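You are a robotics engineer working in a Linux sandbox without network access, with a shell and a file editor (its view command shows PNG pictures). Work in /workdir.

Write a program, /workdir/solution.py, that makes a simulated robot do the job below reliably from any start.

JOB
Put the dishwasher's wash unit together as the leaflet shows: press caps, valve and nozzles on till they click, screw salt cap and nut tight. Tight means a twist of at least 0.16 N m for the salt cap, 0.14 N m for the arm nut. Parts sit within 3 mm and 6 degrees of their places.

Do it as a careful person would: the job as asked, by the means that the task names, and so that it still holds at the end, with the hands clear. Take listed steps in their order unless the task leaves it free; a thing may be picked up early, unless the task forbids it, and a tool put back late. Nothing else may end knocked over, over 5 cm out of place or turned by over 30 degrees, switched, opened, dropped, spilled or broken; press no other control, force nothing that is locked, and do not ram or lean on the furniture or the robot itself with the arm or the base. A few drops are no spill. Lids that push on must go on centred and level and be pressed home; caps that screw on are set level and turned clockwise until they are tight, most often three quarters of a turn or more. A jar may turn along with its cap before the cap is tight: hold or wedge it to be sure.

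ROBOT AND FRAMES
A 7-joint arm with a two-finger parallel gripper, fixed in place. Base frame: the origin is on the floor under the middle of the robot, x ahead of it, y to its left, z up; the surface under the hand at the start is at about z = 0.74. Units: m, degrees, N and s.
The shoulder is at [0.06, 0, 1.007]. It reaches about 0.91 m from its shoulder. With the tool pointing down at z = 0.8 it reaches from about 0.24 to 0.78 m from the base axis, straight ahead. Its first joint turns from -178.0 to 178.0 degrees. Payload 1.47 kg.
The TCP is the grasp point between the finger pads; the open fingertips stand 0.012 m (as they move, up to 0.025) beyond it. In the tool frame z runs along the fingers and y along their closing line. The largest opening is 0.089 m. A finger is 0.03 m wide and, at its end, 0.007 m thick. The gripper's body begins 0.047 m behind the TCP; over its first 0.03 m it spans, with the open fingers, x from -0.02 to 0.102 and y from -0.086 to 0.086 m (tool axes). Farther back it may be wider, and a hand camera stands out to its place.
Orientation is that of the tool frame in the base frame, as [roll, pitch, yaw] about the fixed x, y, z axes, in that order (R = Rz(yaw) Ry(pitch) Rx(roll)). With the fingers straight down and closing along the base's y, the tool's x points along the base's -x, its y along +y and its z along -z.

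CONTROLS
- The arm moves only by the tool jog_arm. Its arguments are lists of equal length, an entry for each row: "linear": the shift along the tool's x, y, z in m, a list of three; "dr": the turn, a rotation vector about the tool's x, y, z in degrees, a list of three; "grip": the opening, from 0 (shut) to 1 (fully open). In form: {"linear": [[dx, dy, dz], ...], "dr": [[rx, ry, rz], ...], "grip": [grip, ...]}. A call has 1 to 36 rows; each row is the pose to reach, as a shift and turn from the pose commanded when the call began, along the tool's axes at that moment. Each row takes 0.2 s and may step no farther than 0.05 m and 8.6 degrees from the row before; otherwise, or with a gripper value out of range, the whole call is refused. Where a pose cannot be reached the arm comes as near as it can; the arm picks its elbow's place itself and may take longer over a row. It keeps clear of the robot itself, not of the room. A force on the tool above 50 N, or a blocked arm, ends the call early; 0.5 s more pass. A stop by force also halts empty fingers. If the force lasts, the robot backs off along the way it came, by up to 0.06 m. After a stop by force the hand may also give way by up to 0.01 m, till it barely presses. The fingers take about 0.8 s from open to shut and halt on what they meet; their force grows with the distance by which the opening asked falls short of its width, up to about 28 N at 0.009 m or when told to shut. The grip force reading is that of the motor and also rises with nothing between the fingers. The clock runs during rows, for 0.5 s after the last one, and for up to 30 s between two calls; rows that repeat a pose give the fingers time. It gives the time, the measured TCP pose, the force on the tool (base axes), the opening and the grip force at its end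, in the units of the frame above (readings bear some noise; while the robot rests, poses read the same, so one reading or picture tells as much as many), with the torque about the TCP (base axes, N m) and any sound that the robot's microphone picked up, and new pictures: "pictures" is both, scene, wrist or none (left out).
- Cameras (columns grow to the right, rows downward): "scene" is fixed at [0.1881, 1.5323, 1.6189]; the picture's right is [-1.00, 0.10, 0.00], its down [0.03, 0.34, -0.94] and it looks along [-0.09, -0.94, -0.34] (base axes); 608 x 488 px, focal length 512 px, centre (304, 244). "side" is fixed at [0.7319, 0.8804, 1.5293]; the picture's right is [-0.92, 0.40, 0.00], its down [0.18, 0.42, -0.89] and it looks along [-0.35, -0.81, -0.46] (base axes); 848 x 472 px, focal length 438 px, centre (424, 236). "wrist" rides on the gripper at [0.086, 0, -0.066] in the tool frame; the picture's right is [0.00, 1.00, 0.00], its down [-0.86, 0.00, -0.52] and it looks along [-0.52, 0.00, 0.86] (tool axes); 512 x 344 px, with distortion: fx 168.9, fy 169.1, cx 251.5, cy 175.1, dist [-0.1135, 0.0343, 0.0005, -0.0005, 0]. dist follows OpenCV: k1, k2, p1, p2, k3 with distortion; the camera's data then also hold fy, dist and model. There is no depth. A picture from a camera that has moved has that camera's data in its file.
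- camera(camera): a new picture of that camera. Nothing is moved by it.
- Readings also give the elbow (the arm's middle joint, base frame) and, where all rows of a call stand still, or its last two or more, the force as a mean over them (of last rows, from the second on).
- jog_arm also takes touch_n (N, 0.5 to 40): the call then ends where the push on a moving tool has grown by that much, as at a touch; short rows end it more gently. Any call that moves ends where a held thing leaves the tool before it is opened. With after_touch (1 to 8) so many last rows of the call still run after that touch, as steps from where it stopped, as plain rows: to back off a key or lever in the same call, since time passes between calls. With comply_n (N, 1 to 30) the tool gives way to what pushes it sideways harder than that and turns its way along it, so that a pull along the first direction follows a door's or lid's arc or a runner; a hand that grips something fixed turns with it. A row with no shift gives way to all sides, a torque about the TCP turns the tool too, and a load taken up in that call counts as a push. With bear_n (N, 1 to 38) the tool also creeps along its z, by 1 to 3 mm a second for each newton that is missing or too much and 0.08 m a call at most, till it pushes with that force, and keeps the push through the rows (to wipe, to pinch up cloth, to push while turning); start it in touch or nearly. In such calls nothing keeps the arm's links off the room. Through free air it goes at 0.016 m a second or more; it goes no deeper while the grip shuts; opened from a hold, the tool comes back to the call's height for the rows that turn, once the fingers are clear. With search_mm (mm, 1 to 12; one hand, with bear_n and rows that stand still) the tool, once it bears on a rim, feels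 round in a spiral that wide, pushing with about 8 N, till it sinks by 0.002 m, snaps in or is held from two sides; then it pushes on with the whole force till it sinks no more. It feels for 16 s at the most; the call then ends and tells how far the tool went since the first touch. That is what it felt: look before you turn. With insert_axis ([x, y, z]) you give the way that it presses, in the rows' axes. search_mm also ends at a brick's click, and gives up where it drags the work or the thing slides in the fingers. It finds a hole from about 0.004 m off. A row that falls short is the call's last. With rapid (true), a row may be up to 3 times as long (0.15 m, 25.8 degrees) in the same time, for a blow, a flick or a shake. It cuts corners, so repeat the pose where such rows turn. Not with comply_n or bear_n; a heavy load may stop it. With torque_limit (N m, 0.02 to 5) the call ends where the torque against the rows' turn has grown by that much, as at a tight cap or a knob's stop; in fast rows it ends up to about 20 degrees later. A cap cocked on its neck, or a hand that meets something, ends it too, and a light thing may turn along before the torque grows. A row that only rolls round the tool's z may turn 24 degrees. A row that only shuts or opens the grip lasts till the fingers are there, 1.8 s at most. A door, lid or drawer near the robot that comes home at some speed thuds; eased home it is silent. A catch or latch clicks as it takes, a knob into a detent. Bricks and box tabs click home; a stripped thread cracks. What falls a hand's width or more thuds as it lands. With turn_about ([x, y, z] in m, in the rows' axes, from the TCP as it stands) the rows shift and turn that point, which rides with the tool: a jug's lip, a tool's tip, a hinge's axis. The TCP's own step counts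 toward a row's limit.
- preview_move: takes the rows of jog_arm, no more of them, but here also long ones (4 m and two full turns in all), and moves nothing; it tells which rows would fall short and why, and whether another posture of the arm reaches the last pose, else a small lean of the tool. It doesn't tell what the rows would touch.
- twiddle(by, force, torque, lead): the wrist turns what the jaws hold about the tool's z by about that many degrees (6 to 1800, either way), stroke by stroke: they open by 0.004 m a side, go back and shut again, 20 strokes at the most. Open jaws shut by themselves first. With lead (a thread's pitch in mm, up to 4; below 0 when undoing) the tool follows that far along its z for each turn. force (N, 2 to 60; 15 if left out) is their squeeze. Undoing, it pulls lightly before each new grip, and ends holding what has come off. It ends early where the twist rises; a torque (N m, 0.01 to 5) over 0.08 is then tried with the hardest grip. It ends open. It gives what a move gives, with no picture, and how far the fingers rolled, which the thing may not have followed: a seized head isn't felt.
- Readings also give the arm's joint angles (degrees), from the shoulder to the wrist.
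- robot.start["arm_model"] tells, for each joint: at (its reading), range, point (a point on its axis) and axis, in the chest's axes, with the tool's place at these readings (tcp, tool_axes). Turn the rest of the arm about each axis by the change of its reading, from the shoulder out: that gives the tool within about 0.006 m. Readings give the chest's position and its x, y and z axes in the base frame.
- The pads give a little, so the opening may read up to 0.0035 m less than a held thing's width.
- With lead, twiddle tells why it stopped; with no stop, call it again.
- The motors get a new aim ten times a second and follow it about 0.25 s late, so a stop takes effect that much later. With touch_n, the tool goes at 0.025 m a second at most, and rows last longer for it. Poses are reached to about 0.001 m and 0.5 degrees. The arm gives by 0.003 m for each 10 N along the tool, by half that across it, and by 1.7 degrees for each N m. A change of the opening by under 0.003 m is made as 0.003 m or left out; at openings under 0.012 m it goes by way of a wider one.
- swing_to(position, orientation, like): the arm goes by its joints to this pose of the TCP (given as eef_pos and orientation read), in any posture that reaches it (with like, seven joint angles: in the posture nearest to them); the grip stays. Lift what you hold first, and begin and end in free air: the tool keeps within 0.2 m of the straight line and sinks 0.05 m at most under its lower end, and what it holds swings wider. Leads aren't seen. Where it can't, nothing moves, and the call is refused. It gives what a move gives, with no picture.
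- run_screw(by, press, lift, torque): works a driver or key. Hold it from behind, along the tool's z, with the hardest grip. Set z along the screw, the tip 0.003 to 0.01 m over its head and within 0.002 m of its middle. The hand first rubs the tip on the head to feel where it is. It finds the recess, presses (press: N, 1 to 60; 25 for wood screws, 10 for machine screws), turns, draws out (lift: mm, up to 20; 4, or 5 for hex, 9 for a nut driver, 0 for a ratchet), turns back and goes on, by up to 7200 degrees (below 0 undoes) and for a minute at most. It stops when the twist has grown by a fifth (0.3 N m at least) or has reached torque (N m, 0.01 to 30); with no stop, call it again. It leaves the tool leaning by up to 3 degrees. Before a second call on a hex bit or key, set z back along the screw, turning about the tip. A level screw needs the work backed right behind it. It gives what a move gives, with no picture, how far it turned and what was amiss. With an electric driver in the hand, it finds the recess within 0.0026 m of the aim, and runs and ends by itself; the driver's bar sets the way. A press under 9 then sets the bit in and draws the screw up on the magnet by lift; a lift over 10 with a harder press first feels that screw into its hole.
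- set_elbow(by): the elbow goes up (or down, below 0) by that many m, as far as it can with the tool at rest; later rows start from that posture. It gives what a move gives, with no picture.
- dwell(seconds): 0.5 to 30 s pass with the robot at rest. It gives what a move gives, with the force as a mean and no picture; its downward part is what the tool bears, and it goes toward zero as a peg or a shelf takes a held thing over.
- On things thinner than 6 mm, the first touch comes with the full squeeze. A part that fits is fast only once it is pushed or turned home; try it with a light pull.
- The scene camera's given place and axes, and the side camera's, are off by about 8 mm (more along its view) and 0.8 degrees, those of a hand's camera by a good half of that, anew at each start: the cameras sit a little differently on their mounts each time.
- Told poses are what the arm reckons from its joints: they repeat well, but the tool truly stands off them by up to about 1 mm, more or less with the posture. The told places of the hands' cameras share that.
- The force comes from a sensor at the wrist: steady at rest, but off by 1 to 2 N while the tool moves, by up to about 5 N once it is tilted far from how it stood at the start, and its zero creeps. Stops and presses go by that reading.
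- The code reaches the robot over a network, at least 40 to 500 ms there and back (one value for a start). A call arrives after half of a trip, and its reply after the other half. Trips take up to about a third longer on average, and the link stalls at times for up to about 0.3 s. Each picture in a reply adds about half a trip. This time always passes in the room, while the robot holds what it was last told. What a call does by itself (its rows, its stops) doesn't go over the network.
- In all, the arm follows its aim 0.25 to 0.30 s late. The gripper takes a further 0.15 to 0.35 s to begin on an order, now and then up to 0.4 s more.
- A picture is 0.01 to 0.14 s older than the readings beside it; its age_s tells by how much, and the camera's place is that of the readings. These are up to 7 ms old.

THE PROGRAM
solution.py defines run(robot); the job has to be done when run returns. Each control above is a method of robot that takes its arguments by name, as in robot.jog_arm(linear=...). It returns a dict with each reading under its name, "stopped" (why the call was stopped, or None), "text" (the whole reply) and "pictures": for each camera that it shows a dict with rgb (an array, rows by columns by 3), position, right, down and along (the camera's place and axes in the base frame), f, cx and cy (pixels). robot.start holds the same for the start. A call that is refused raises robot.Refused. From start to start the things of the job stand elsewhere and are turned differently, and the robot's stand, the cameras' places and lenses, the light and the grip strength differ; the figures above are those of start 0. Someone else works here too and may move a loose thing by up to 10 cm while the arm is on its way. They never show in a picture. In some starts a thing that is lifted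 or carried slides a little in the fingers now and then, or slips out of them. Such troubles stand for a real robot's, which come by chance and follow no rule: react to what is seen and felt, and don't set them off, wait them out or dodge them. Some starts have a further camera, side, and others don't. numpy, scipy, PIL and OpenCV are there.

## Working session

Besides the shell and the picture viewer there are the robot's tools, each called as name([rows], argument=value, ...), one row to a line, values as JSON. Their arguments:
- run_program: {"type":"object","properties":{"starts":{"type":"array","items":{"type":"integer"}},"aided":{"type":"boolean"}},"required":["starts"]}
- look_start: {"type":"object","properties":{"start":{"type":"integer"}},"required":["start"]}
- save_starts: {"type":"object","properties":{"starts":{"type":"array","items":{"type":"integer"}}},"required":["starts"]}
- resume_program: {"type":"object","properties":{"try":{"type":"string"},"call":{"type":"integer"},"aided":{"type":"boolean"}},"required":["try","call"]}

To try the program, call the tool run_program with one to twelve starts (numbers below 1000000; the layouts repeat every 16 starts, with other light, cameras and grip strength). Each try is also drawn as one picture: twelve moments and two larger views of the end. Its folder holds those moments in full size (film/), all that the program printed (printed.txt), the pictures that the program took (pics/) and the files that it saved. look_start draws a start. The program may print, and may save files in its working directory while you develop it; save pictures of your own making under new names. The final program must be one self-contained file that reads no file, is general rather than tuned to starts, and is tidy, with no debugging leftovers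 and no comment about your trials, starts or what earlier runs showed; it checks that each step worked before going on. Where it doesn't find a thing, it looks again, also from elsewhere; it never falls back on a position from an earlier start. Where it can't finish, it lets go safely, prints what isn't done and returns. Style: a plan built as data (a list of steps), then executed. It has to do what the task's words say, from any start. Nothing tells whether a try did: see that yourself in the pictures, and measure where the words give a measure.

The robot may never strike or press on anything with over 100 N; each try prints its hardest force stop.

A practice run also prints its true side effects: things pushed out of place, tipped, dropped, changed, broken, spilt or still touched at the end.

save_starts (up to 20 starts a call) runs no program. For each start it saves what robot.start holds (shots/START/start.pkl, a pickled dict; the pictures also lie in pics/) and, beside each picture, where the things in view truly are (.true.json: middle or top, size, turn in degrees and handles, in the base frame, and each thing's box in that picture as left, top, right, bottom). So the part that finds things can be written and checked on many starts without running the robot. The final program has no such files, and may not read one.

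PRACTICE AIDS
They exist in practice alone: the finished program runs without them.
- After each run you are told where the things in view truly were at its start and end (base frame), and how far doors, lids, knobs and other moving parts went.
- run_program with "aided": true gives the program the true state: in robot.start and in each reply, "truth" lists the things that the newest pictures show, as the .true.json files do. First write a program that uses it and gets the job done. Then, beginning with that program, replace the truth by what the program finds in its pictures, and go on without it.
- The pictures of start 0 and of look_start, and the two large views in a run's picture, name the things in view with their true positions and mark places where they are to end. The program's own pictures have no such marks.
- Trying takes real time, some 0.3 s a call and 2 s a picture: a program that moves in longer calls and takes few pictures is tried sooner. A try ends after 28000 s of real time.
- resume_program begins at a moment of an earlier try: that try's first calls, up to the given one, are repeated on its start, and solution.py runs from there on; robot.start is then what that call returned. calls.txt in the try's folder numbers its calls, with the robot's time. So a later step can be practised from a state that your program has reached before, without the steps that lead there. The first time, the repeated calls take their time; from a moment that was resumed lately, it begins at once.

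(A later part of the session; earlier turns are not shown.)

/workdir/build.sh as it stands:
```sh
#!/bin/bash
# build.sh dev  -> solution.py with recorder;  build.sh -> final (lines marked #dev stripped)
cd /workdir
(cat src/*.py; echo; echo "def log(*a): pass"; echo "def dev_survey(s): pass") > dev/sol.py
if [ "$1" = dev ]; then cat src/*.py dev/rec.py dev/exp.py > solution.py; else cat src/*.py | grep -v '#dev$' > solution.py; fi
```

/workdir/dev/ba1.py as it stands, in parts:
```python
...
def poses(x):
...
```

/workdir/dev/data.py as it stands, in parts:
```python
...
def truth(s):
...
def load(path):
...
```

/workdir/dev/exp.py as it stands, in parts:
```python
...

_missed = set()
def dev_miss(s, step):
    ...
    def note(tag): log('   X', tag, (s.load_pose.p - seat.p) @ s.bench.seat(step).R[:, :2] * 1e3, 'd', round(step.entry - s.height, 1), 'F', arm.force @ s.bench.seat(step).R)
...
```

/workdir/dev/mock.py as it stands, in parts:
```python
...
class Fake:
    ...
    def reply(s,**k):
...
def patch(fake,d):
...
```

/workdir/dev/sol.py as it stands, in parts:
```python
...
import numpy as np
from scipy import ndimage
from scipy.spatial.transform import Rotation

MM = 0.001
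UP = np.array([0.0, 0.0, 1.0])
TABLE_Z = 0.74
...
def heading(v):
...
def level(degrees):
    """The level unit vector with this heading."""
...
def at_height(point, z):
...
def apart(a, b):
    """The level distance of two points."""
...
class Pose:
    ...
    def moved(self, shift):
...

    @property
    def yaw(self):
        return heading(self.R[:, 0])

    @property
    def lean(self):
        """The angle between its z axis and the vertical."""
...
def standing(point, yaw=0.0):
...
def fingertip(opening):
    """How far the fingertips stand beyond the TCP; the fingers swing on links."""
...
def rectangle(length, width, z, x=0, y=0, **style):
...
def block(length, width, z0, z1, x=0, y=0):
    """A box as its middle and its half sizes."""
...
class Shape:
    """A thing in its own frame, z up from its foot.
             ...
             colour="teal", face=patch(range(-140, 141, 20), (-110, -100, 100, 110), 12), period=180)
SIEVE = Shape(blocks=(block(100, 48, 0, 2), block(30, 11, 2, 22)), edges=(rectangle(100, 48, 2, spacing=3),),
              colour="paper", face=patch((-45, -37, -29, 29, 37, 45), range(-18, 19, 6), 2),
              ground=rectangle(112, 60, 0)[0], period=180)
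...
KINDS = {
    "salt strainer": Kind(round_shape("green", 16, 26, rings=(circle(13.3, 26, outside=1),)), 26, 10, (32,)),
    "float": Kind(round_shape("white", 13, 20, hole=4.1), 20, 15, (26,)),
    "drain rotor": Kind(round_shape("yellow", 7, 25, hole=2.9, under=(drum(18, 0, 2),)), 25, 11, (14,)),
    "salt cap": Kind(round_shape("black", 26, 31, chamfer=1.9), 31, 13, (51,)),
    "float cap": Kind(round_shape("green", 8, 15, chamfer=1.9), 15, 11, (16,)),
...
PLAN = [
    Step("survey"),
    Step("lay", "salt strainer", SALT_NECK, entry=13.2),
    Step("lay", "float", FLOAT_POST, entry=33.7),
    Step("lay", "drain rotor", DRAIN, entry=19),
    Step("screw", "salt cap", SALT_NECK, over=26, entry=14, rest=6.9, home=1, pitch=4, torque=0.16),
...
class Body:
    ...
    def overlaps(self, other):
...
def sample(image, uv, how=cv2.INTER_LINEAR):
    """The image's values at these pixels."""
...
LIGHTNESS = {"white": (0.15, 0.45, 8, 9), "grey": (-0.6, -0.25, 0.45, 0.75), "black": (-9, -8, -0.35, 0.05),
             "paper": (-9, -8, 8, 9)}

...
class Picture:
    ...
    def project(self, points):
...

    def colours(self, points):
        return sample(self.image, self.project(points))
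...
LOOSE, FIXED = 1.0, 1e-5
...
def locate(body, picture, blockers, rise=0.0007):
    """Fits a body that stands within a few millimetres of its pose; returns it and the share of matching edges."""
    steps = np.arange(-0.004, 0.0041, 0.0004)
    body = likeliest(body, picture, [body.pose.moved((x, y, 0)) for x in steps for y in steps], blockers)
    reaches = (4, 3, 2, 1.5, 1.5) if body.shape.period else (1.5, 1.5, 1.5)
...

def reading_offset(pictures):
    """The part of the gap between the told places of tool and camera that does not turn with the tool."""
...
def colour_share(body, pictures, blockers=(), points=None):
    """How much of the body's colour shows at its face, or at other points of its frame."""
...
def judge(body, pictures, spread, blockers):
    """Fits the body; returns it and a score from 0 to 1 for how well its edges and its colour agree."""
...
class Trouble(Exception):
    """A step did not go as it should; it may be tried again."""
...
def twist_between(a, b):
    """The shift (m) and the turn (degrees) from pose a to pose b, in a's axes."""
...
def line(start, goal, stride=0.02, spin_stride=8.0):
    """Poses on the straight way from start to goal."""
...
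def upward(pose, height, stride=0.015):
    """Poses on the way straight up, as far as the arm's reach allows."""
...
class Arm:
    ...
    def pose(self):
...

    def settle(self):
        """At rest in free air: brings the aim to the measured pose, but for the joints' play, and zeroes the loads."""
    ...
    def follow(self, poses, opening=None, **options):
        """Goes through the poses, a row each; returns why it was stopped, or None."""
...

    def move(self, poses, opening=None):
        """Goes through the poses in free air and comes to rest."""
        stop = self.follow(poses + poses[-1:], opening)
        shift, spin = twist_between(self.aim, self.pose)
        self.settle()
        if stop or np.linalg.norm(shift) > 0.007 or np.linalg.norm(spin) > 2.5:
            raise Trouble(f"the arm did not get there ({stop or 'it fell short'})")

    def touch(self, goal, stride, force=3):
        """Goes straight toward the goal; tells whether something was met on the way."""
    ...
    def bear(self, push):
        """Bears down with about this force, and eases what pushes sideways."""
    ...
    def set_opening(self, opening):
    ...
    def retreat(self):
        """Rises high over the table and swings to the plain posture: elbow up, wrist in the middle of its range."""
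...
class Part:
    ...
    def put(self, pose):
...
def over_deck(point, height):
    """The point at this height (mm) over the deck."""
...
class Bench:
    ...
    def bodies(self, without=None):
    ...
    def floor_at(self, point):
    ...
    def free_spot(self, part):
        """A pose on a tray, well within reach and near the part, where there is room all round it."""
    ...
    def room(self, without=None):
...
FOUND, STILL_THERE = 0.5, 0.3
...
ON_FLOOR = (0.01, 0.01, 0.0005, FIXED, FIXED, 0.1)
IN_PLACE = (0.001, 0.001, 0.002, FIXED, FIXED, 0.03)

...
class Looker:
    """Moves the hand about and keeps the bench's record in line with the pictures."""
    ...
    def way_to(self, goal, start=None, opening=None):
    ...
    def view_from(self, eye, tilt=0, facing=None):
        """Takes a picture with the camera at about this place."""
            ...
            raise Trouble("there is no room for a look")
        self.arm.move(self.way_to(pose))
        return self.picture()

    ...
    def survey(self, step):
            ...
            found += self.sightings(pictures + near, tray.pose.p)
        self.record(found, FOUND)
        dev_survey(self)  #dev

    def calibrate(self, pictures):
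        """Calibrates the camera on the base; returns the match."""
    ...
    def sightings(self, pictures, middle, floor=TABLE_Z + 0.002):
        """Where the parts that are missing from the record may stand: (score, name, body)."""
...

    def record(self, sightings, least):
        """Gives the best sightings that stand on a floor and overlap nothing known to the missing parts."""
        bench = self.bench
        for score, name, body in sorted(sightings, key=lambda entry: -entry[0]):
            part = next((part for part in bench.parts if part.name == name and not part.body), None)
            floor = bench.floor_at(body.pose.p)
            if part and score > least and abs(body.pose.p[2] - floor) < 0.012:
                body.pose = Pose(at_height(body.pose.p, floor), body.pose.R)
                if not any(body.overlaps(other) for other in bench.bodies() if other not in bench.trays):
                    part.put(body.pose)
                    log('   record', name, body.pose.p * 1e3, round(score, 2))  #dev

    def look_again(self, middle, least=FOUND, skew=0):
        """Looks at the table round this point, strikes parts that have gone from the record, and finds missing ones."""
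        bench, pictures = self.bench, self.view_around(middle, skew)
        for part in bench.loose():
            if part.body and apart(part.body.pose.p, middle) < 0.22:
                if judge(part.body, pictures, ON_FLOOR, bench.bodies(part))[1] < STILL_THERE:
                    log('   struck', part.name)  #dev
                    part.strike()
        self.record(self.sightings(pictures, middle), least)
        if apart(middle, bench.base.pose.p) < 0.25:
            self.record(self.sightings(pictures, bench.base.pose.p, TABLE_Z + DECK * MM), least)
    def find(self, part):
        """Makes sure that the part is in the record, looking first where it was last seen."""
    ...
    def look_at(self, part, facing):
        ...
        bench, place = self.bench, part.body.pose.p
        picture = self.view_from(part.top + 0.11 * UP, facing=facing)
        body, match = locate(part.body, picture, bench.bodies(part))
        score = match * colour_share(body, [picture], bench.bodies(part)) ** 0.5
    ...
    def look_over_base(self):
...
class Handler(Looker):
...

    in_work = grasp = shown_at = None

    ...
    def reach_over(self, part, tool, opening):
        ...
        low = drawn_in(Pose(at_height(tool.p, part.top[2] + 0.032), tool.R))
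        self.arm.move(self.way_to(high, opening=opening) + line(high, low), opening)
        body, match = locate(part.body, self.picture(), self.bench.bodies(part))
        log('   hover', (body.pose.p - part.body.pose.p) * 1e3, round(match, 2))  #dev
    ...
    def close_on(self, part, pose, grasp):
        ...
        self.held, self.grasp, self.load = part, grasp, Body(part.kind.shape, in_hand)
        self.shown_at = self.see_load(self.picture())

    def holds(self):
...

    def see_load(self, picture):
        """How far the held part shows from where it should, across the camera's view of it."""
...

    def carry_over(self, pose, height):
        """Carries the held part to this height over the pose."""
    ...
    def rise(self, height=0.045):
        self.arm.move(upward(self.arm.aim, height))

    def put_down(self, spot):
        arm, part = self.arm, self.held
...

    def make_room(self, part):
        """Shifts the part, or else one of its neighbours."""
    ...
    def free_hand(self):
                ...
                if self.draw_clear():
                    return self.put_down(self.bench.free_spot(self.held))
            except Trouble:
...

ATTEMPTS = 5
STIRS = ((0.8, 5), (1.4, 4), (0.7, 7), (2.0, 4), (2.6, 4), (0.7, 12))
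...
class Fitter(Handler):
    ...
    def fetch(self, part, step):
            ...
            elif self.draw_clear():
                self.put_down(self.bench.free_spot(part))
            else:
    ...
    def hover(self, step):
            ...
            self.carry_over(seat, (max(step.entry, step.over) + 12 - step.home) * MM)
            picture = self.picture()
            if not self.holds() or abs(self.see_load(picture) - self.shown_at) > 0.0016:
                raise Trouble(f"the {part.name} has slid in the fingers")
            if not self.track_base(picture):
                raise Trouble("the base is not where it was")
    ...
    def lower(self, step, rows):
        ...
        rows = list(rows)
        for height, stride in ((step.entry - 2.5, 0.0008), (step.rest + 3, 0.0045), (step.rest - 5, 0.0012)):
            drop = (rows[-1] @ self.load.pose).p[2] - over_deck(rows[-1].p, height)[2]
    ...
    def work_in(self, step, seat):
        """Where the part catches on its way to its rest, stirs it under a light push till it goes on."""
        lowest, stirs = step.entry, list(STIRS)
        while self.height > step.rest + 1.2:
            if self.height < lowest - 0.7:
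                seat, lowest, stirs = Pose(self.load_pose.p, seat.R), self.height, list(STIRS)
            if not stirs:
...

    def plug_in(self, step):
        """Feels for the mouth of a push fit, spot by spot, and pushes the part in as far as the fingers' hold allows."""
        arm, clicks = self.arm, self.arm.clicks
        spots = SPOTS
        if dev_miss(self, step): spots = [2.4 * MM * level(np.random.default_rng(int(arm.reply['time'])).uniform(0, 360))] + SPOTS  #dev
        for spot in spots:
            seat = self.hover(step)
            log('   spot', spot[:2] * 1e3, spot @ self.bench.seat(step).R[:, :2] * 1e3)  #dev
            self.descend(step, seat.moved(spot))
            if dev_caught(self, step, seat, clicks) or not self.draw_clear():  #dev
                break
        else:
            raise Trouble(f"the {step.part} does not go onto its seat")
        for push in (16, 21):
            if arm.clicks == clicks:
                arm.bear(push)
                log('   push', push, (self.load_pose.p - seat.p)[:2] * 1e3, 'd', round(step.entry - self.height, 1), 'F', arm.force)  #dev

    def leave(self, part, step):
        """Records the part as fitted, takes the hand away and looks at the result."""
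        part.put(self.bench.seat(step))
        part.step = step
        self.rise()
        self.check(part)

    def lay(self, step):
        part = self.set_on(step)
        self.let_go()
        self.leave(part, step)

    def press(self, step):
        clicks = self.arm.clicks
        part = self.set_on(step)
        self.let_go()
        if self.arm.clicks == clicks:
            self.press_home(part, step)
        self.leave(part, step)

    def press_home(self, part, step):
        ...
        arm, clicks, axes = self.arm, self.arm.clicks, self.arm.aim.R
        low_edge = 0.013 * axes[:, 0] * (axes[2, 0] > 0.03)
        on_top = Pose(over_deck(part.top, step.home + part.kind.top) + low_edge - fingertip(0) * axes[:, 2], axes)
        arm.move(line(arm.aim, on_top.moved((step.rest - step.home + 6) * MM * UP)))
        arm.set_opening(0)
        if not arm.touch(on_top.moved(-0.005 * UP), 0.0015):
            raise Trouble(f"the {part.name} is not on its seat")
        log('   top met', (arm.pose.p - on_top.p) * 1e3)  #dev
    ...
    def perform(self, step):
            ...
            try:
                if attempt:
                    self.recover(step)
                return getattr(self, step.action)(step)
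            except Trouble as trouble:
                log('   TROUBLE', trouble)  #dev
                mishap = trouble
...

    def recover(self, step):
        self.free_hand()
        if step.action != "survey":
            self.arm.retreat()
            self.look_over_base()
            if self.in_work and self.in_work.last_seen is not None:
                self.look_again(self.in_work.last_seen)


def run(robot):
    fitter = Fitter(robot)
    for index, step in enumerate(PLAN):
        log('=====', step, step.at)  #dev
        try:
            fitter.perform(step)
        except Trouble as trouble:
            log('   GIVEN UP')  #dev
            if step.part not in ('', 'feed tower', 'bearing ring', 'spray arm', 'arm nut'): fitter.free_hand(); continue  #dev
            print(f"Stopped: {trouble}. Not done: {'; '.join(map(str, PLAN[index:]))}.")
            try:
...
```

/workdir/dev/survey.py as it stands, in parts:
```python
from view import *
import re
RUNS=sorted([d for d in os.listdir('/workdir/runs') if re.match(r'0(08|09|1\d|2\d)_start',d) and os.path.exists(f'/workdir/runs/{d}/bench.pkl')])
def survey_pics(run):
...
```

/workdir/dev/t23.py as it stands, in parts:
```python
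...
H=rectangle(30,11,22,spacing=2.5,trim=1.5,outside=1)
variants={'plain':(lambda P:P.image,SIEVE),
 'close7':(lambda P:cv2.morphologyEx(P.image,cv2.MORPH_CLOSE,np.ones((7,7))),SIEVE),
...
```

View /workdir/pics/a.png

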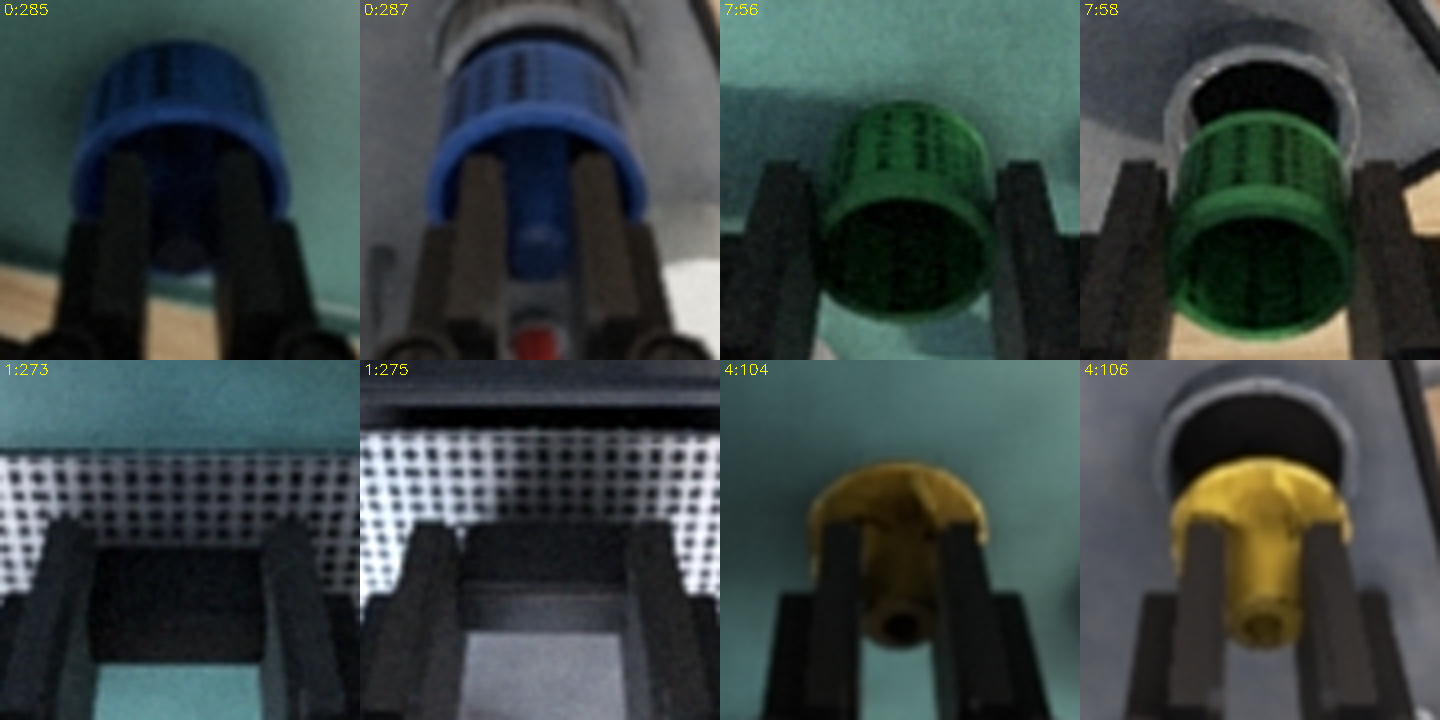

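```bash
cd /workdir; cp -r src old/src010; python3 - <<'E'
import re
def sub(f,a,b,cnt=1):
    s=open(f).read(); assert s.count(a)>=1,(f,a); assert cnt!=1 or s.count(a)==1,(f,a,s.count(a)); open(f,'w').write(s.replace(a,b))
H,S,V,A,B,L,HA,F=[f'src/{n}.py' for n in ('00_head','10_shapes','20_vision','30_arm','40_bench','50_looking','60_handling','70_fitting')]
sub(H,"import re\nfrom dataclasses","import copy\nimport re\nfrom dataclasses")
sub(H,"from scipy import ndimage\n","from scipy import ndimage\nfrom scipy.optimize import linear_sum_assignment\n")
sub(S,'''SIEVE = Shape(blocks=(block(100, 48, 0, 2), block(30, 11, 2, 22)), edges=(rectangle(100, 48, 2, spacing=3),),
              colour="paper", face=patch((-45, -37, -29, 29, 37, 45), range(-18, 19, 6), 2),''','''SIEVE = Shape(blocks=(block(100, 48, 0, 3), block(30, 11, 3, 22)), edges=(rectangle(100, 48, 3, spacing=3),),
              colour="mesh", face=patch((-42, -36, -30, -24, 24, 30, 36, 42), range(-16, 17, 4), 3),''')
sub(V,'''             "paper": (-9, -8, 8, 9)}''','''             "paper": (-9, -8, 8, 9), "mesh": (-1.0, -0.6, 8, 9)}''')
sub(V,'''    def colours(self, points):''','''    def tinted(self):
        """The picture in its hues alone, in which black and white look the same."""
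        twin, balanced = copy.copy(self), (self.image / self.white).astype(np.float32)
        twin.image = 2.5 * (balanced - balanced.mean(2, keepdims=True))
        return twin

    def colours(self, points):''')
sub(V,'''    steps = np.arange(-0.004, 0.0041, 0.0004)
''','''    if body.shape.colour == "mesh" and body.pose.p[2] < TABLE_Z + 0.02:
        picture = picture.tinted()
    steps = np.arange(-0.004, 0.0041, 0.0004)
''')
sub(V,'''def reading_offset(pictures):''','''def has_slid(load, first, picture):
    """Whether the body held in the tool's frame shows shifted between the first picture and this one."""
    region = np.zeros_like(first.free)
    cv2.fillConvexPoly(region, cv2.convexHull(first.project(first.tool(load.skin)).astype(np.int32)), 1)
    v, u = np.nonzero(cv2.dilate(region, np.ones((5, 1))) & cv2.erode(first.free, np.ones((7, 3))))
    before, now = (np.sqrt(abs(cv2.Sobel(np.log(p.image + 20), cv2.CV_32F, 0, 1)).sum(2)) for p in (first, picture))
    agreement = {shift: np.corrcoef(before[v, u], sample(now, np.c_[u, v + shift]))[0, 1]
                 for shift in np.arange(-9, 9.1, 0.25)}
    best = max(agreement, key=agreement.get)
    log('   slid', best, round(agreement[best], 2), round(agreement[0], 2))  #dev
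    return abs(best) > 1.3 and agreement[best] > agreement[0] + 0.12


def reading_offset(pictures):''')
sub(A,'''    def move(self, poses, opening=None):
        """Goes through the poses in free air and comes to rest."""
        stop = self.follow(poses + poses[-1:], opening)
        shift, spin = twist_between(self.aim, self.pose)
        self.settle()
        if stop or np.linalg.norm(shift) > 0.007 or np.linalg.norm(spin) > 2.5:
''','''    def move(self, poses, opening=None, exact=True):
        """Goes through the poses in free air and comes to rest."""
        stop = self.follow(poses + poses[-1:], opening)
        shift, spin = twist_between(self.aim, self.pose)
        self.settle()
        if stop or exact and (np.linalg.norm(shift) > 0.007 or np.linalg.norm(spin) > 2.5):
''')
sub(A,'''    def settle(self):''','''    @property
    def contorted(self):
        """Whether the elbow has wandered far to one side."""
        return abs(self.reply["joint angles"][2]) > 70

    def settle(self):''')
sub(L,"IN_PLACE = (0.001, 0.001, 0.002, FIXED, FIXED, 0.03)","IN_PLACE = (0.001, 0.001, FIXED, FIXED, FIXED, 0.03)")
sub(L,"        self.arm.move(self.way_to(pose))\n","        self.arm.move(self.way_to(pose), exact=False)\n")
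sub(L,'''        self.record(found, FOUND)
''','''        self.record(found, FOUND)
        for part in bench.parts:
            self.find(part)
''')
s=open(L).read(); i=s.index("    def record(self"); j=s.index("    def look_again(")
open(L,'w').write(s[:i]+'''    def record(self, sightings, least):
        """Shares out among the missing parts the places that are free and stand on a floor, as suits them all best."""
        bench, places = self.bench, []
        known = [body for body in bench.bodies(self.held) if body not in bench.trays]
        for score, name, body in sorted(sightings, key=lambda entry: -entry[0]):
            floor = bench.floor_at(body.pose.p)
            if score > least and abs(body.pose.p[2] - floor) < 0.012:
                body.pose = Pose(at_height(body.pose.p, floor), body.pose.R)
                if not any(map(body.overlaps, known)):
                    rivals = next((rivals for first, rivals in places if body.overlaps(first)), None)
                    if rivals:
                        rivals.setdefault(name, (score - 0.9 * least, body))
                    else:
                        places.append((body, {name: (score - 0.9 * least, body)}))
        missing = [part for part in bench.parts if not part.body]
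        worth = [[rivals.get(part.name, [0])[0] for _, rivals in places] for part in missing]
        for row, column in zip(*linear_sum_assignment(np.reshape(worth, (len(missing), len(places))), maximize=True)):
            if worth[row][column]:
                missing[row].put(places[column][1][missing[row].name][1].pose)
                log('   record', missing[row].name, missing[row].body.pose.p * 1e3, round(worth[row][column] + 0.9 * least, 2))  #dev

'''+s[j:])
sub(L,"            if part.body and apart(part.body.pose.p, middle) < 0.22:","            if part.body and part is not self.held and apart(part.body.pose.p, middle) < 0.22:")
sub(L,'''        picture = self.view_from(part.top + 0.11 * UP, facing=facing)
''','''        ahead = 0.02 * bool(part.kind.shape.period) * level(facing)
        picture = self.view_from(part.top + ahead + 0.11 * UP, facing=facing)
''')
sub(HA,"    in_work = grasp = shown_at = None","    in_work = grasp = as_gripped = None")
sub(HA,'''        self.arm.move(self.way_to(high, opening=opening) + line(high, low), opening)
''','''        self.arm.move(self.way_to(high, opening=opening), opening)
        if self.arm.follow(line(high, low, 0.005) + [low] * 2, touch_n=6):
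            raise Trouble(f"the fingers met something over the {part.name}")
        self.arm.settle()
''')
sub(HA,"        self.shown_at = self.see_load(self.picture())\n","        self.as_gripped = self.picture()\n")
s=open(HA).read(); i=s.index("    def see_load("); j=s.index("    def carry_over(")
open(HA,'w').write(s[:i]+'''    def watch_load(self):
        """Makes sure that the held part sits in the fingers as it was gripped; returns the picture."""
        picture = self.picture()
        if not self.holds() or has_slid(self.load, self.as_gripped, picture):
            raise Trouble(f"the {self.held.name} has slid in the fingers")
        return picture

'''+s[j:])
sub(HA,"        self.arm.move(upward(self.arm.aim, height))\n","        self.arm.move(upward(self.arm.aim, height), exact=False)\n")
s=open(HA).read(); i=s.index("    def put_down("); j=s.index("    def make_room(")
open(HA,'w').write(s[:i]+'''    def put_down(self):
        """Sets the held part on a free spot; where something has come to stand there, on another."""
        arm, bench, part = self.arm, self.bench, self.held
        for _ in range(3):
            spot = stance(bench.room(part), turns_of(part.kind, bench.free_spot(part)), self.grasp)
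            if not spot:
                break
            self.carry_over(spot, 0.05)
            near, deep = (self.tool_for(spot).moved(height * UP) for height in (0.006, -0.012))
            arm.follow(line(arm.aim, near, 0.005) + line(near, deep, 0.0012), touch_n=3)
            if self.load_pose.p[2] < spot.p[2] + 0.008:
                self.let_go()
                part.put(standing(at_height(part.body.pose.p, spot.p[2]), part.body.pose.yaw))
                return self.rise()
            self.rise()
            self.look_again(spot.p)
        raise Trouble(f"there is no room to put the {part.name} down")

    def shift(self, part):
        """Sets the part down where the hand can take it as it likes; tells whether it could be taken."""
        kind = part.kind
        deeper = 6 * (len(kind.shape.outlined) < 2)
        if not self.pick(part, self.bench.free_spot(part), TILTS, min(kind.top - 4, kind.hold + deeper)):
            return False
        self.put_down()
        return True

'''+s[j:])
sub(HA,"return self.put_down(self.bench.free_spot(self.held))","return self.put_down()")
sub(F,"self.put_down(self.bench.free_spot(part))","self.put_down()")
sub(F,'''            picture = self.picture()
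            if not self.holds() or abs(self.see_load(picture) - self.shown_at) > 0.0016:
                raise Trouble(f"the {part.name} has slid in the fingers")
            if not self.track_base(picture):''','''            if not self.track_base(self.watch_load()):''')
sub(F,'''        lowest, stirs = step.entry, list(STIRS)
''','''        lowest, stirs = step.entry, list(STIRS)
        if self.height > step.rest + 1.2:
            self.watch_load()
''')
sub(F,"(step.rest - 5, 0.0012)","(step.rest - 9, 0.0012)")
sub(F,"ATTEMPTS = 5","ATTEMPTS = 6")
s=open(F).read(); s=re.sub(r"SPOTS = .*\n","",s); i=s.index("    def plug_in("); j=s.index("    def leave(")
open(F,'w').write(s[:i]+'''    def plug_in(self, step):
        """Brings the part into the mouth of its push fit and pushes it in as far as the fingers' hold allows.

        The spray arm rocks and spins at the lightest touch. So a nozzle comes down beside its spigot's middle,
        bears on the spigot till the arm is steady, and only then slides along the arm into line."""
        arm, bench = self.arm, self.bench
        for _ in range(3):
            seat = self.hover(step)
            aside = 0.004 * level(heading(seat.p - bench.base.pose.p)) * bool(step.on)
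            self.descend(step, seat.moved(aside))
            self.note(step, 'touch', True)  #dev
            arm.bear(4.5)
            self.note(step, 'loaded', True)  #dev
            arm.follow(line(arm.aim, arm.aim.moved(-aside), 0.0007) + [arm.aim.moved(-aside)])
            self.note(step, 'slid')  #dev
            arm.bear(4.5)
            if self.track_base(self.picture()) and apart(self.load_pose.p, bench.seat(step).p) < 0.0022:
                if self.push_in(step):
                    return
            self.note(step, 'missed')  #dev
            self.draw_clear()
        raise Trouble(f"the {step.part} does not go onto its seat")

    def push_in(self, step):
        """Pushes on the held part; tells whether it clicks, or at least sinks by more than its seat yields."""
        arm, clicks, height, force = self.arm, self.arm.clicks, self.height, self.arm.force[2]
        self.note(step, 'begin')  #dev
        for push in (12, 19, 23):
            arm.bear(push)
            self.note(step, f'push{push}')  #dev
            if arm.clicks > clicks:
                return True
        yielding = 0.03 + 0.15 * (step.at[0] / 109) ** 2 * bool(step.on)
        log('   sinks', round((height - self.height) / (arm.force[2] - force) - yielding, 2))  #dev
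        return height - self.height > (yielding + 0.12) * (arm.force[2] - force)

'''+s[j:])
sub(F,'''        low_edge = 0.013 * axes[:, 0] * (axes[2, 0] > 0.03)
        on_top = Pose(over_deck(part.top, step.home + part.kind.top) + low_edge - fingertip(0) * axes[:, 2], axes)
        arm.move(line(arm.aim, on_top.moved((step.rest - step.home + 6) * MM * UP)))
        arm.set_opening(0)
        if not arm.touch(on_top.moved(-0.005 * UP), 0.0015):
''','''        tips = Pose(0.013 * axes[:, 0] * (axes[2, 0] > 0.03) - fingertip(0) * axes[:, 2] + part.kind.top * MM * UP, axes)
        clear = (step.rest - step.home + 6) * MM * UP
        arm.move(line(arm.aim, tips.moved(over_deck(part.top, step.home) + clear)))
        if not self.track_base(self.picture()):
            raise Trouble("the base is not where it was")
        on_top = tips.moved(self.bench.seat(step).p)
        log('   press aim', (on_top.p + clear - arm.aim.p) * 1e3)  #dev
        arm.set_opening(0)
        arm.move(line(arm.aim, on_top.moved(clear)))
        if not arm.touch(on_top.moved(-0.008 * UP), 0.0015):
''')
sub(F,'''        self.in_work.last_seen is not None:''','''XX''') if False else None
s=open(F).read(); i=s.index("    def recover("); j=s.index("def run(robot)")
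open(F,'w').write(s[:i]+'''    def recover(self, step):
        """Frees the hand and looks at the unit and for the part in work, which may have dropped onto its seat."""
        bench, part = self.bench, self.in_work
        self.free_hand()
        if step.action == "survey":
            return
        self.arm.retreat()
        pictures = self.look_over_base()
        if part and not part.body and part.name == step.part:
            resting = Body(part.kind.shape, bench.seat(step).moved((step.rest - step.home) * MM * UP))
            score = judge(resting, pictures, IN_PLACE, bench.bodies())[1]
            log('   on seat', round(score, 2))  #dev
            if score > FOUND:
                return part.put(resting.pose)
        if part and part.last_seen is not None:
            self.look_again(part.last_seen)


'''+s[j:])
sub(F,'''                if attempt:
                    self.recover(step)
''','''                if attempt:
                    self.recover(step)
                elif self.arm.contorted:
                    self.arm.retreat()
''')
E
python3 - <<'E'
s=open('/workdir/dev/exp.py').read()
s=s[:s.index('_missed = set()')]+'''def _note(s, step, tag, look=False):
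    if look: s.track_base(s.picture())
    seat = s.bench.seat(step); R = seat.R[:, :2] * np.sign(step.at[0])
    log('   X', tag, 'e', (s.load_pose.p - seat.p) @ R * 1e3, 'd', round(step.entry - s.height, 1), 'F', s.arm.force @ R, round(s.arm.force[2], 1))
Fitter.note = _note
'''
open('/workdir/dev/exp.py','w').write(s)
E
./build.sh dev; cat dev/mock.py
```

```text
import sys,pickle,time,os,glob
os.makedirs('/tmp/mock',exist_ok=True);os.chdir('/tmp/mock')
sys.path.insert(0,'/workdir')
import solution as S
from solution import *
class Fake:
    class Refused(Exception):pass
    def __init__(s):
        s.pose=Pose(np.array([.45,.2,1.0]),tool_axes(30));s.w=.0888;s.t=0;s.T=0;s.start=s.reply();s.width=0;s.n=0;s.stuck=0
    def reply(s,**k):
        return {'time':s.t,'eef_pos':s.pose.p.tolist(),'orientation':Rotation.from_matrix(s.pose.R).as_euler('xyz',degrees=True).tolist(),'wrist_force':[0,0,0.],'wrist_torque':[0,0,s.T],'grip_width':s.w,'grip_force':0,'joint angles':[0]*7,'text':'','stopped':None,**k}
    def swing_to(s,position,orientation,like):
        s.pose=Pose(np.array(position),Rotation.from_euler('xyz',orientation,degrees=True).as_matrix());s.t+=3;return s.reply()
    def jog_arm(s,linear,dr,grip,**o):
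        assert 1<=len(linear)<=36
        a=s.pose;prev=a;F=s.F;st=s.step;s.n+=1;stop=None;text=''
        for l,r in zip(linear,dr):
            p=a@Pose(np.array(l),turn(r,1));sh,sp=twist_between(prev,p)
            assert np.linalg.norm(sh)<=.05 and np.linalg.norm(sp)<=8.6,(sh,sp)
            if overreach(p)>.006 or abs(wrist_turn(p))>160: print('   UNREACH',st,overreach(p),wrist_turn(p))
            s.t+=.2
            if o.get('touch_n')==3 and sh[2]>1e-4:
                if F.held:
                    foot=(p@F.load.pose).p;lim=over_deck(foot,st.rest+(3 if not s.stuck and st.rest<st.entry and s.n%4==0 else 0))[2] if F.bench.on_base(foot) else .744
                    if foot[2]<lim: p=p.moved((lim-foot[2])*UP);stop='touch';s.stuck=1
                elif s.w<.002 and p([0,0,fingertip(0)])[2]<over_deck(p.p,st.rest+KINDS[st.part].top+2)[2]: stop='touch';s.click=2
            prev=p
            if stop:break
        s.click=getattr(s,'click',0)-1
        if s.click==0:text='heard: snap'
        s.pose=prev;s.w=max(grip[-1]*.0888,s.width if grip[-1]==0 and (F.held or s.closing) else 0);s.t+=.7
        if 'torque_limit' in o and F.held.turned+280>360*(st.rest-st.home)/st.pitch: stop='torque';s.T=.12
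        elif s.T: s.T=s.T+.03 if grip[-1]==0 else 0
        return s.reply(text=text,stopped=stop)
def patch(fake,d):
    def survey(s,step):
        fake.F=s;s.arm.retreat()
        B=s.bench;B.base=Body(BASE,Pose(at_height(d['base'][0],.74),d['base'][1]));B.leaflet=Body(LEAFLET,Pose(*d['leaflet']));B.trays=[Body(TRAY,Pose(*t)) for t in d['trays']]
        for p,x in zip(B.parts,d['parts']):p.put(Pose(*x))
    L=S.Looker
    L.survey=survey;L.picture=lambda s:None
    def look_at(s,part,facing): s.view_from(part.top+UP*.11,facing=facing);return True
    def track(s,p):
        sp=s.bench.part('spray arm')
        if fake.step.action=='align' and not hasattr(fake,'al'): fake.al=1;sp.put(standing(sp.body.pose.p,sp.body.pose.yaw+20))
        return True
    L.look_at=look_at;L.track_base=track;S.Handler.see_load=lambda s,p:0;L.check=lambda s,p:0;S.locate=lambda b,p,bl:(b,1);S.in_view=lambda *a:0
    L.look_again=lambda s,m,*a:s.view_around(m)
    S.dev_caught=lambda *a:True
    if not hasattr(S.Handler,'_c'): S.Handler._c=S.Handler.close_on;S.Fitter._p=S.Fitter.perform
    def perform(s,step): fake.step=step;fake.stuck=0;fake.closing=0;S.Fitter._p(s,step)
    S.Fitter.perform=perform
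    def close_on(s,part,pose,grasp):
        fake.width=grasp.width;fake.closing=1;S.Handler._c(s,part,pose,grasp);fake.closing=0
        gap=s.bench.room(part).shaft(pose@grasp.tool,hand_shape(grasp.width+PLAY),.04);tilt=180-grasp.tool.lean
        if gap<.004 or tilt>1 or abs(grasp.tool.p[0])>.002: print(f'   {part.name} gap {gap*1e3:.1f} tilt {tilt:.0f} x {grasp.tool.p[0]*1e3:.0f};',end='')
    S.Handler.close_on=close_on
S.log=lambda *a:print('\n',*a) if 'TROUBLE' in str(a[0]) or 'Traceback' in str(a[0]) or os.environ.get('V') else None
for s in sys.argv[1:]:
    f=Fake();patch(f,pickle.load(open(f'/workdir/dev/benches/{s}.pkl','rb')));t=time.time();print('layout',s,end='');S._run(f);print('  sim',round(f.t),'calls',f.n,'cpu',round(time.time()-t))
```

```bash
cd /workdir
python3 - <<'E'
s=open('/workdir/dev/mock.py').read()
s=s.replace("S.Handler.see_load=lambda s,p:0","S.has_slid=lambda *a:False").replace("S.dev_caught=lambda *a:True","S.Fitter.push_in=lambda *a:True")
open('/workdir/dev/mock.py','w').write(s)
E
./build.sh dev; ls dev/benches; (python3 dev/mock.py 0 5 9 2>&1 | cut -c1-700 | tail -20) &
cd dev; cat > t27.py <<'E'
from survey import *
def one(run):
    s=int(run.split('start')[1]);L=Looker.__new__(Looker);L.held=None;b=L.bench=bench_of(run);ns=survey_pics(run);P=[pic(run,n) for n in ns[-12:]]
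    found=[]
    for k,t in enumerate(b.trays): found+=L.sightings(P[4+4*k:8+4*k]+P[:4],t.pose.p)
    L.record(found,FOUND);bad=[]
    for t in truth(s):
        n=tname(t)
        if n in KINDS or n=='nozzle':
            d=min([apart(p.body.pose.p,t['centre']) for p in b.parts if p.body and p.name.endswith(n)],default=1)
            if d>.004: bad.append((n,round(d*1e3)))
    return run,[p.name for p in b.parts if not p.body],bad
if __name__=='__main__':
    for r in sys.argv[1:]: print(one(r))
E
python3 t27.py 009_start5 009_start9 009_start3 009_start7; wait
```

```text
0.pkl
1.pkl
10.pkl
11.pkl
12.pkl
13.pkl
14.pkl
15.pkl
2.pkl
3.pkl
6.pkl
7.pkl
8.pkl
9.pkl
layout 0   salt strainer gap 29.8 tilt 20 x -8;   salt cap gap 12.6 tilt 5 x -2;The wash unit is put together.
  sim 856 calls 363 cpu 17
Traceback (most recent call last):
  File "/workdir/dev/mock.py", line 60, in <module>
    f=Fake();patch(f,pickle.load(open(f'/workdir/dev/benches/{s}.pkl','rb')));t=time.time();print('layout',s,end='');S._run(f);print('  sim',round(f.t),'calls',f.n,'cpu',round(time.time()-t))
                                 ~~~~^^^^^^^^^^^^^^^^^^^^^^^^^^^^^^^^^^^^^^
FileNotFoundError: [Errno 2] No such file or directory: '/workdir/dev/benches/5.pkl'
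('009_start5', ['feed tower'], [('feed tower', 1000)])
('009_start9', [], [])
('009_start3', [], [])
('009_start7', [], [])
```

```bash
cd /workdir/dev; cat > t28.py <<'E'
from survey import *
st=[s for s in PLAN if s.part=='sump sieve'][0]
for run in [r for r in RUNS if r[:3]=='009']:
    head='';n=0;chk=[];L=Looker.__new__(Looker);L.load=None;b=L.bench=bench_of(run)
    for l in open(f'/workdir/runs/{run}/log.txt'):
        t=l.strip()
        if l.startswith('====='): head=t
        if t.endswith('picture'): n=int(t[1:].split()[0])
        if t.startswith('check') and 'sieve' in head: chk.append(n)
    def sc(ns):
        P=[pic(run,n) for n in ns];L.track_base(P[0]);body=Body(SIEVE,b.seat(st))
        return round(float(judge(body,P,IN_PLACE,[b.base])[1]),2),round(colour_share(body,P,[b.base]),2)
    near=survey_pics(run)[-12:-8]
    print(run,'empty',sc(near),[sc([n])[0] for n in near],'seated',[sc([n]) for n in chk[:2]])
E
python3 t28.py; sed -i 's/^variants=/variants={"new":(lambda P:P.image,SIEVE)};_=/' t23.py; python3 t23.py | awk '$NF>"m0.7"' | tr '\n' ';'
```

```text
009_start0 empty (0.46, 0.87) [0.55, 0.54, 0.92, 0.85] seated [(1.0, 1.0)]
009_start1 empty (0.54, 0.52) [0.2, 0.34, 0.73, 0.85] seated [(1.0, 1.0)]
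009_start10 empty (0.61, 0.74) [0.27, 0.78, 0.74, 0.61] seated [(0.71, 0.97)]
009_start12 empty (0.44, 0.35) [0.55, 0.28, 0.33, 0.73] seated [(1.0, 1.0)]
009_start15 empty (0.46, 0.57) [0.69, 0.46, 0.49, 0.32] seated [(0.86, 1.0), (0.87, 1.0)]
009_start2 empty (0.45, 0.47) [0.43, 0.39, 0.28, 0.76] seated [(0.98, 1.0)]
009_start3 empty (0.57, 0.83) [0.55, 0.86, 0.72, 0.71] seated [(0.98, 0.98), (0.87, 1.0)]
009_start4 empty (0.45, 0.46) [0.43, 0.35, 0.37, 0.84] seated [(0.96, 1.0)]
009_start5 empty (0.39, 0.64) [0.4, 0.21, 0.62, 0.79] seated [(0.77, 0.99), (0.64, 1.0)]
009_start6 empty (0.35, 0.37) [0.35, 0.25, 0.62, 0.44] seated []
009_start7 empty (0.34, 0.38) [0.32, 0.3, 0.32, 0.72] seated [(0.99, 1.0)]
009_start9 empty (0.66, 0.96) [0.84, 0.72, 0.8, 0.76] seated []
 0 256 | z-0.2, 0.7 d 0.8,-0.0 y-0.4 m1.0 ; 1 257 | z-0.2, 0.5 d-0.2, 0.3 y 0.3 m0.8 ; 1 268 | z-0.3, 0.9 d 0.3, 1.1 y 0.2 m1.0 ; 1 316 | z-0.2, 0.9 d-0.0,-1.0 y-0.2 m1.0 ; 2 205 | z 0.1, 0.4 d 0.2,-0.1 y-0.1 m1.0 ; 2 216 | z 0.2, 0.8 d 0.1,-1.0 y-0.1 m1.0 ; 3 260 | z-0.0, 0.4 d 0.1, 0.1 y 0.3 m1.0 ; 3 273 | z-0.3,-0.5 d 0.3, 0.3 y-0.1 m0.9 ; 3 277 | z-0.5,-0.2 d 0.7, 0.0 y-0.1 m1.0 ; 4 250 | z 0.1, 0.8 d-0.0,-1.1 y-0.1 m1.0 ; 5 831 | z-1.4,-0.9 d 0.4, 0.4 y 0.1 m1.0 ; 6 210 | z 0.3, 0.3 d 0.3, 0.4 y-0.1 m1.0 ; 6 223 | z-0.2,-0.1 d 0.5, 0.5 y-0.2 m1.0 ; 6 227 | z-0.1, 0.1 d 0.5, 0.0 y 0.1 m1.0 ; 7 231 | z 0.2, 0.4 d 0.2,-0.1 y-0.4 m0.9 ; 7 244 | z 0.5, 0.5 d 0.1,-0.4 y-0.2 m1.0 ; 9 248 | z 0.3, 0.1 d 0.3, 0.5 y-0.1 m1.0 ; 9 259 | z-0.5,-0.3 d 0.5, 0.3 y-0.3 m1.0 ; 9 263 | z-0.6,-0.3 d 0.3,-0.1 y 0.1 m1.0 ;10 213 | z-0.9,-0.6 d 0.5, 0.1 y-0.3 m1.0 ;12 236 | z 0.3, 0.7 d 0.1,-1.0 y 0.2 m1.0 ;15 230 | z-0.4,-0.1 d 0.6,-0.2 y 0.1 m1.0 ;15 300 | z 0.2, 0.2 d 0.6,-0.2 y 0.2 m1.0 ;15 304 | z 0.1, 0.3 d 0.8, 0.0 y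 0.1 m1.0 ;
```

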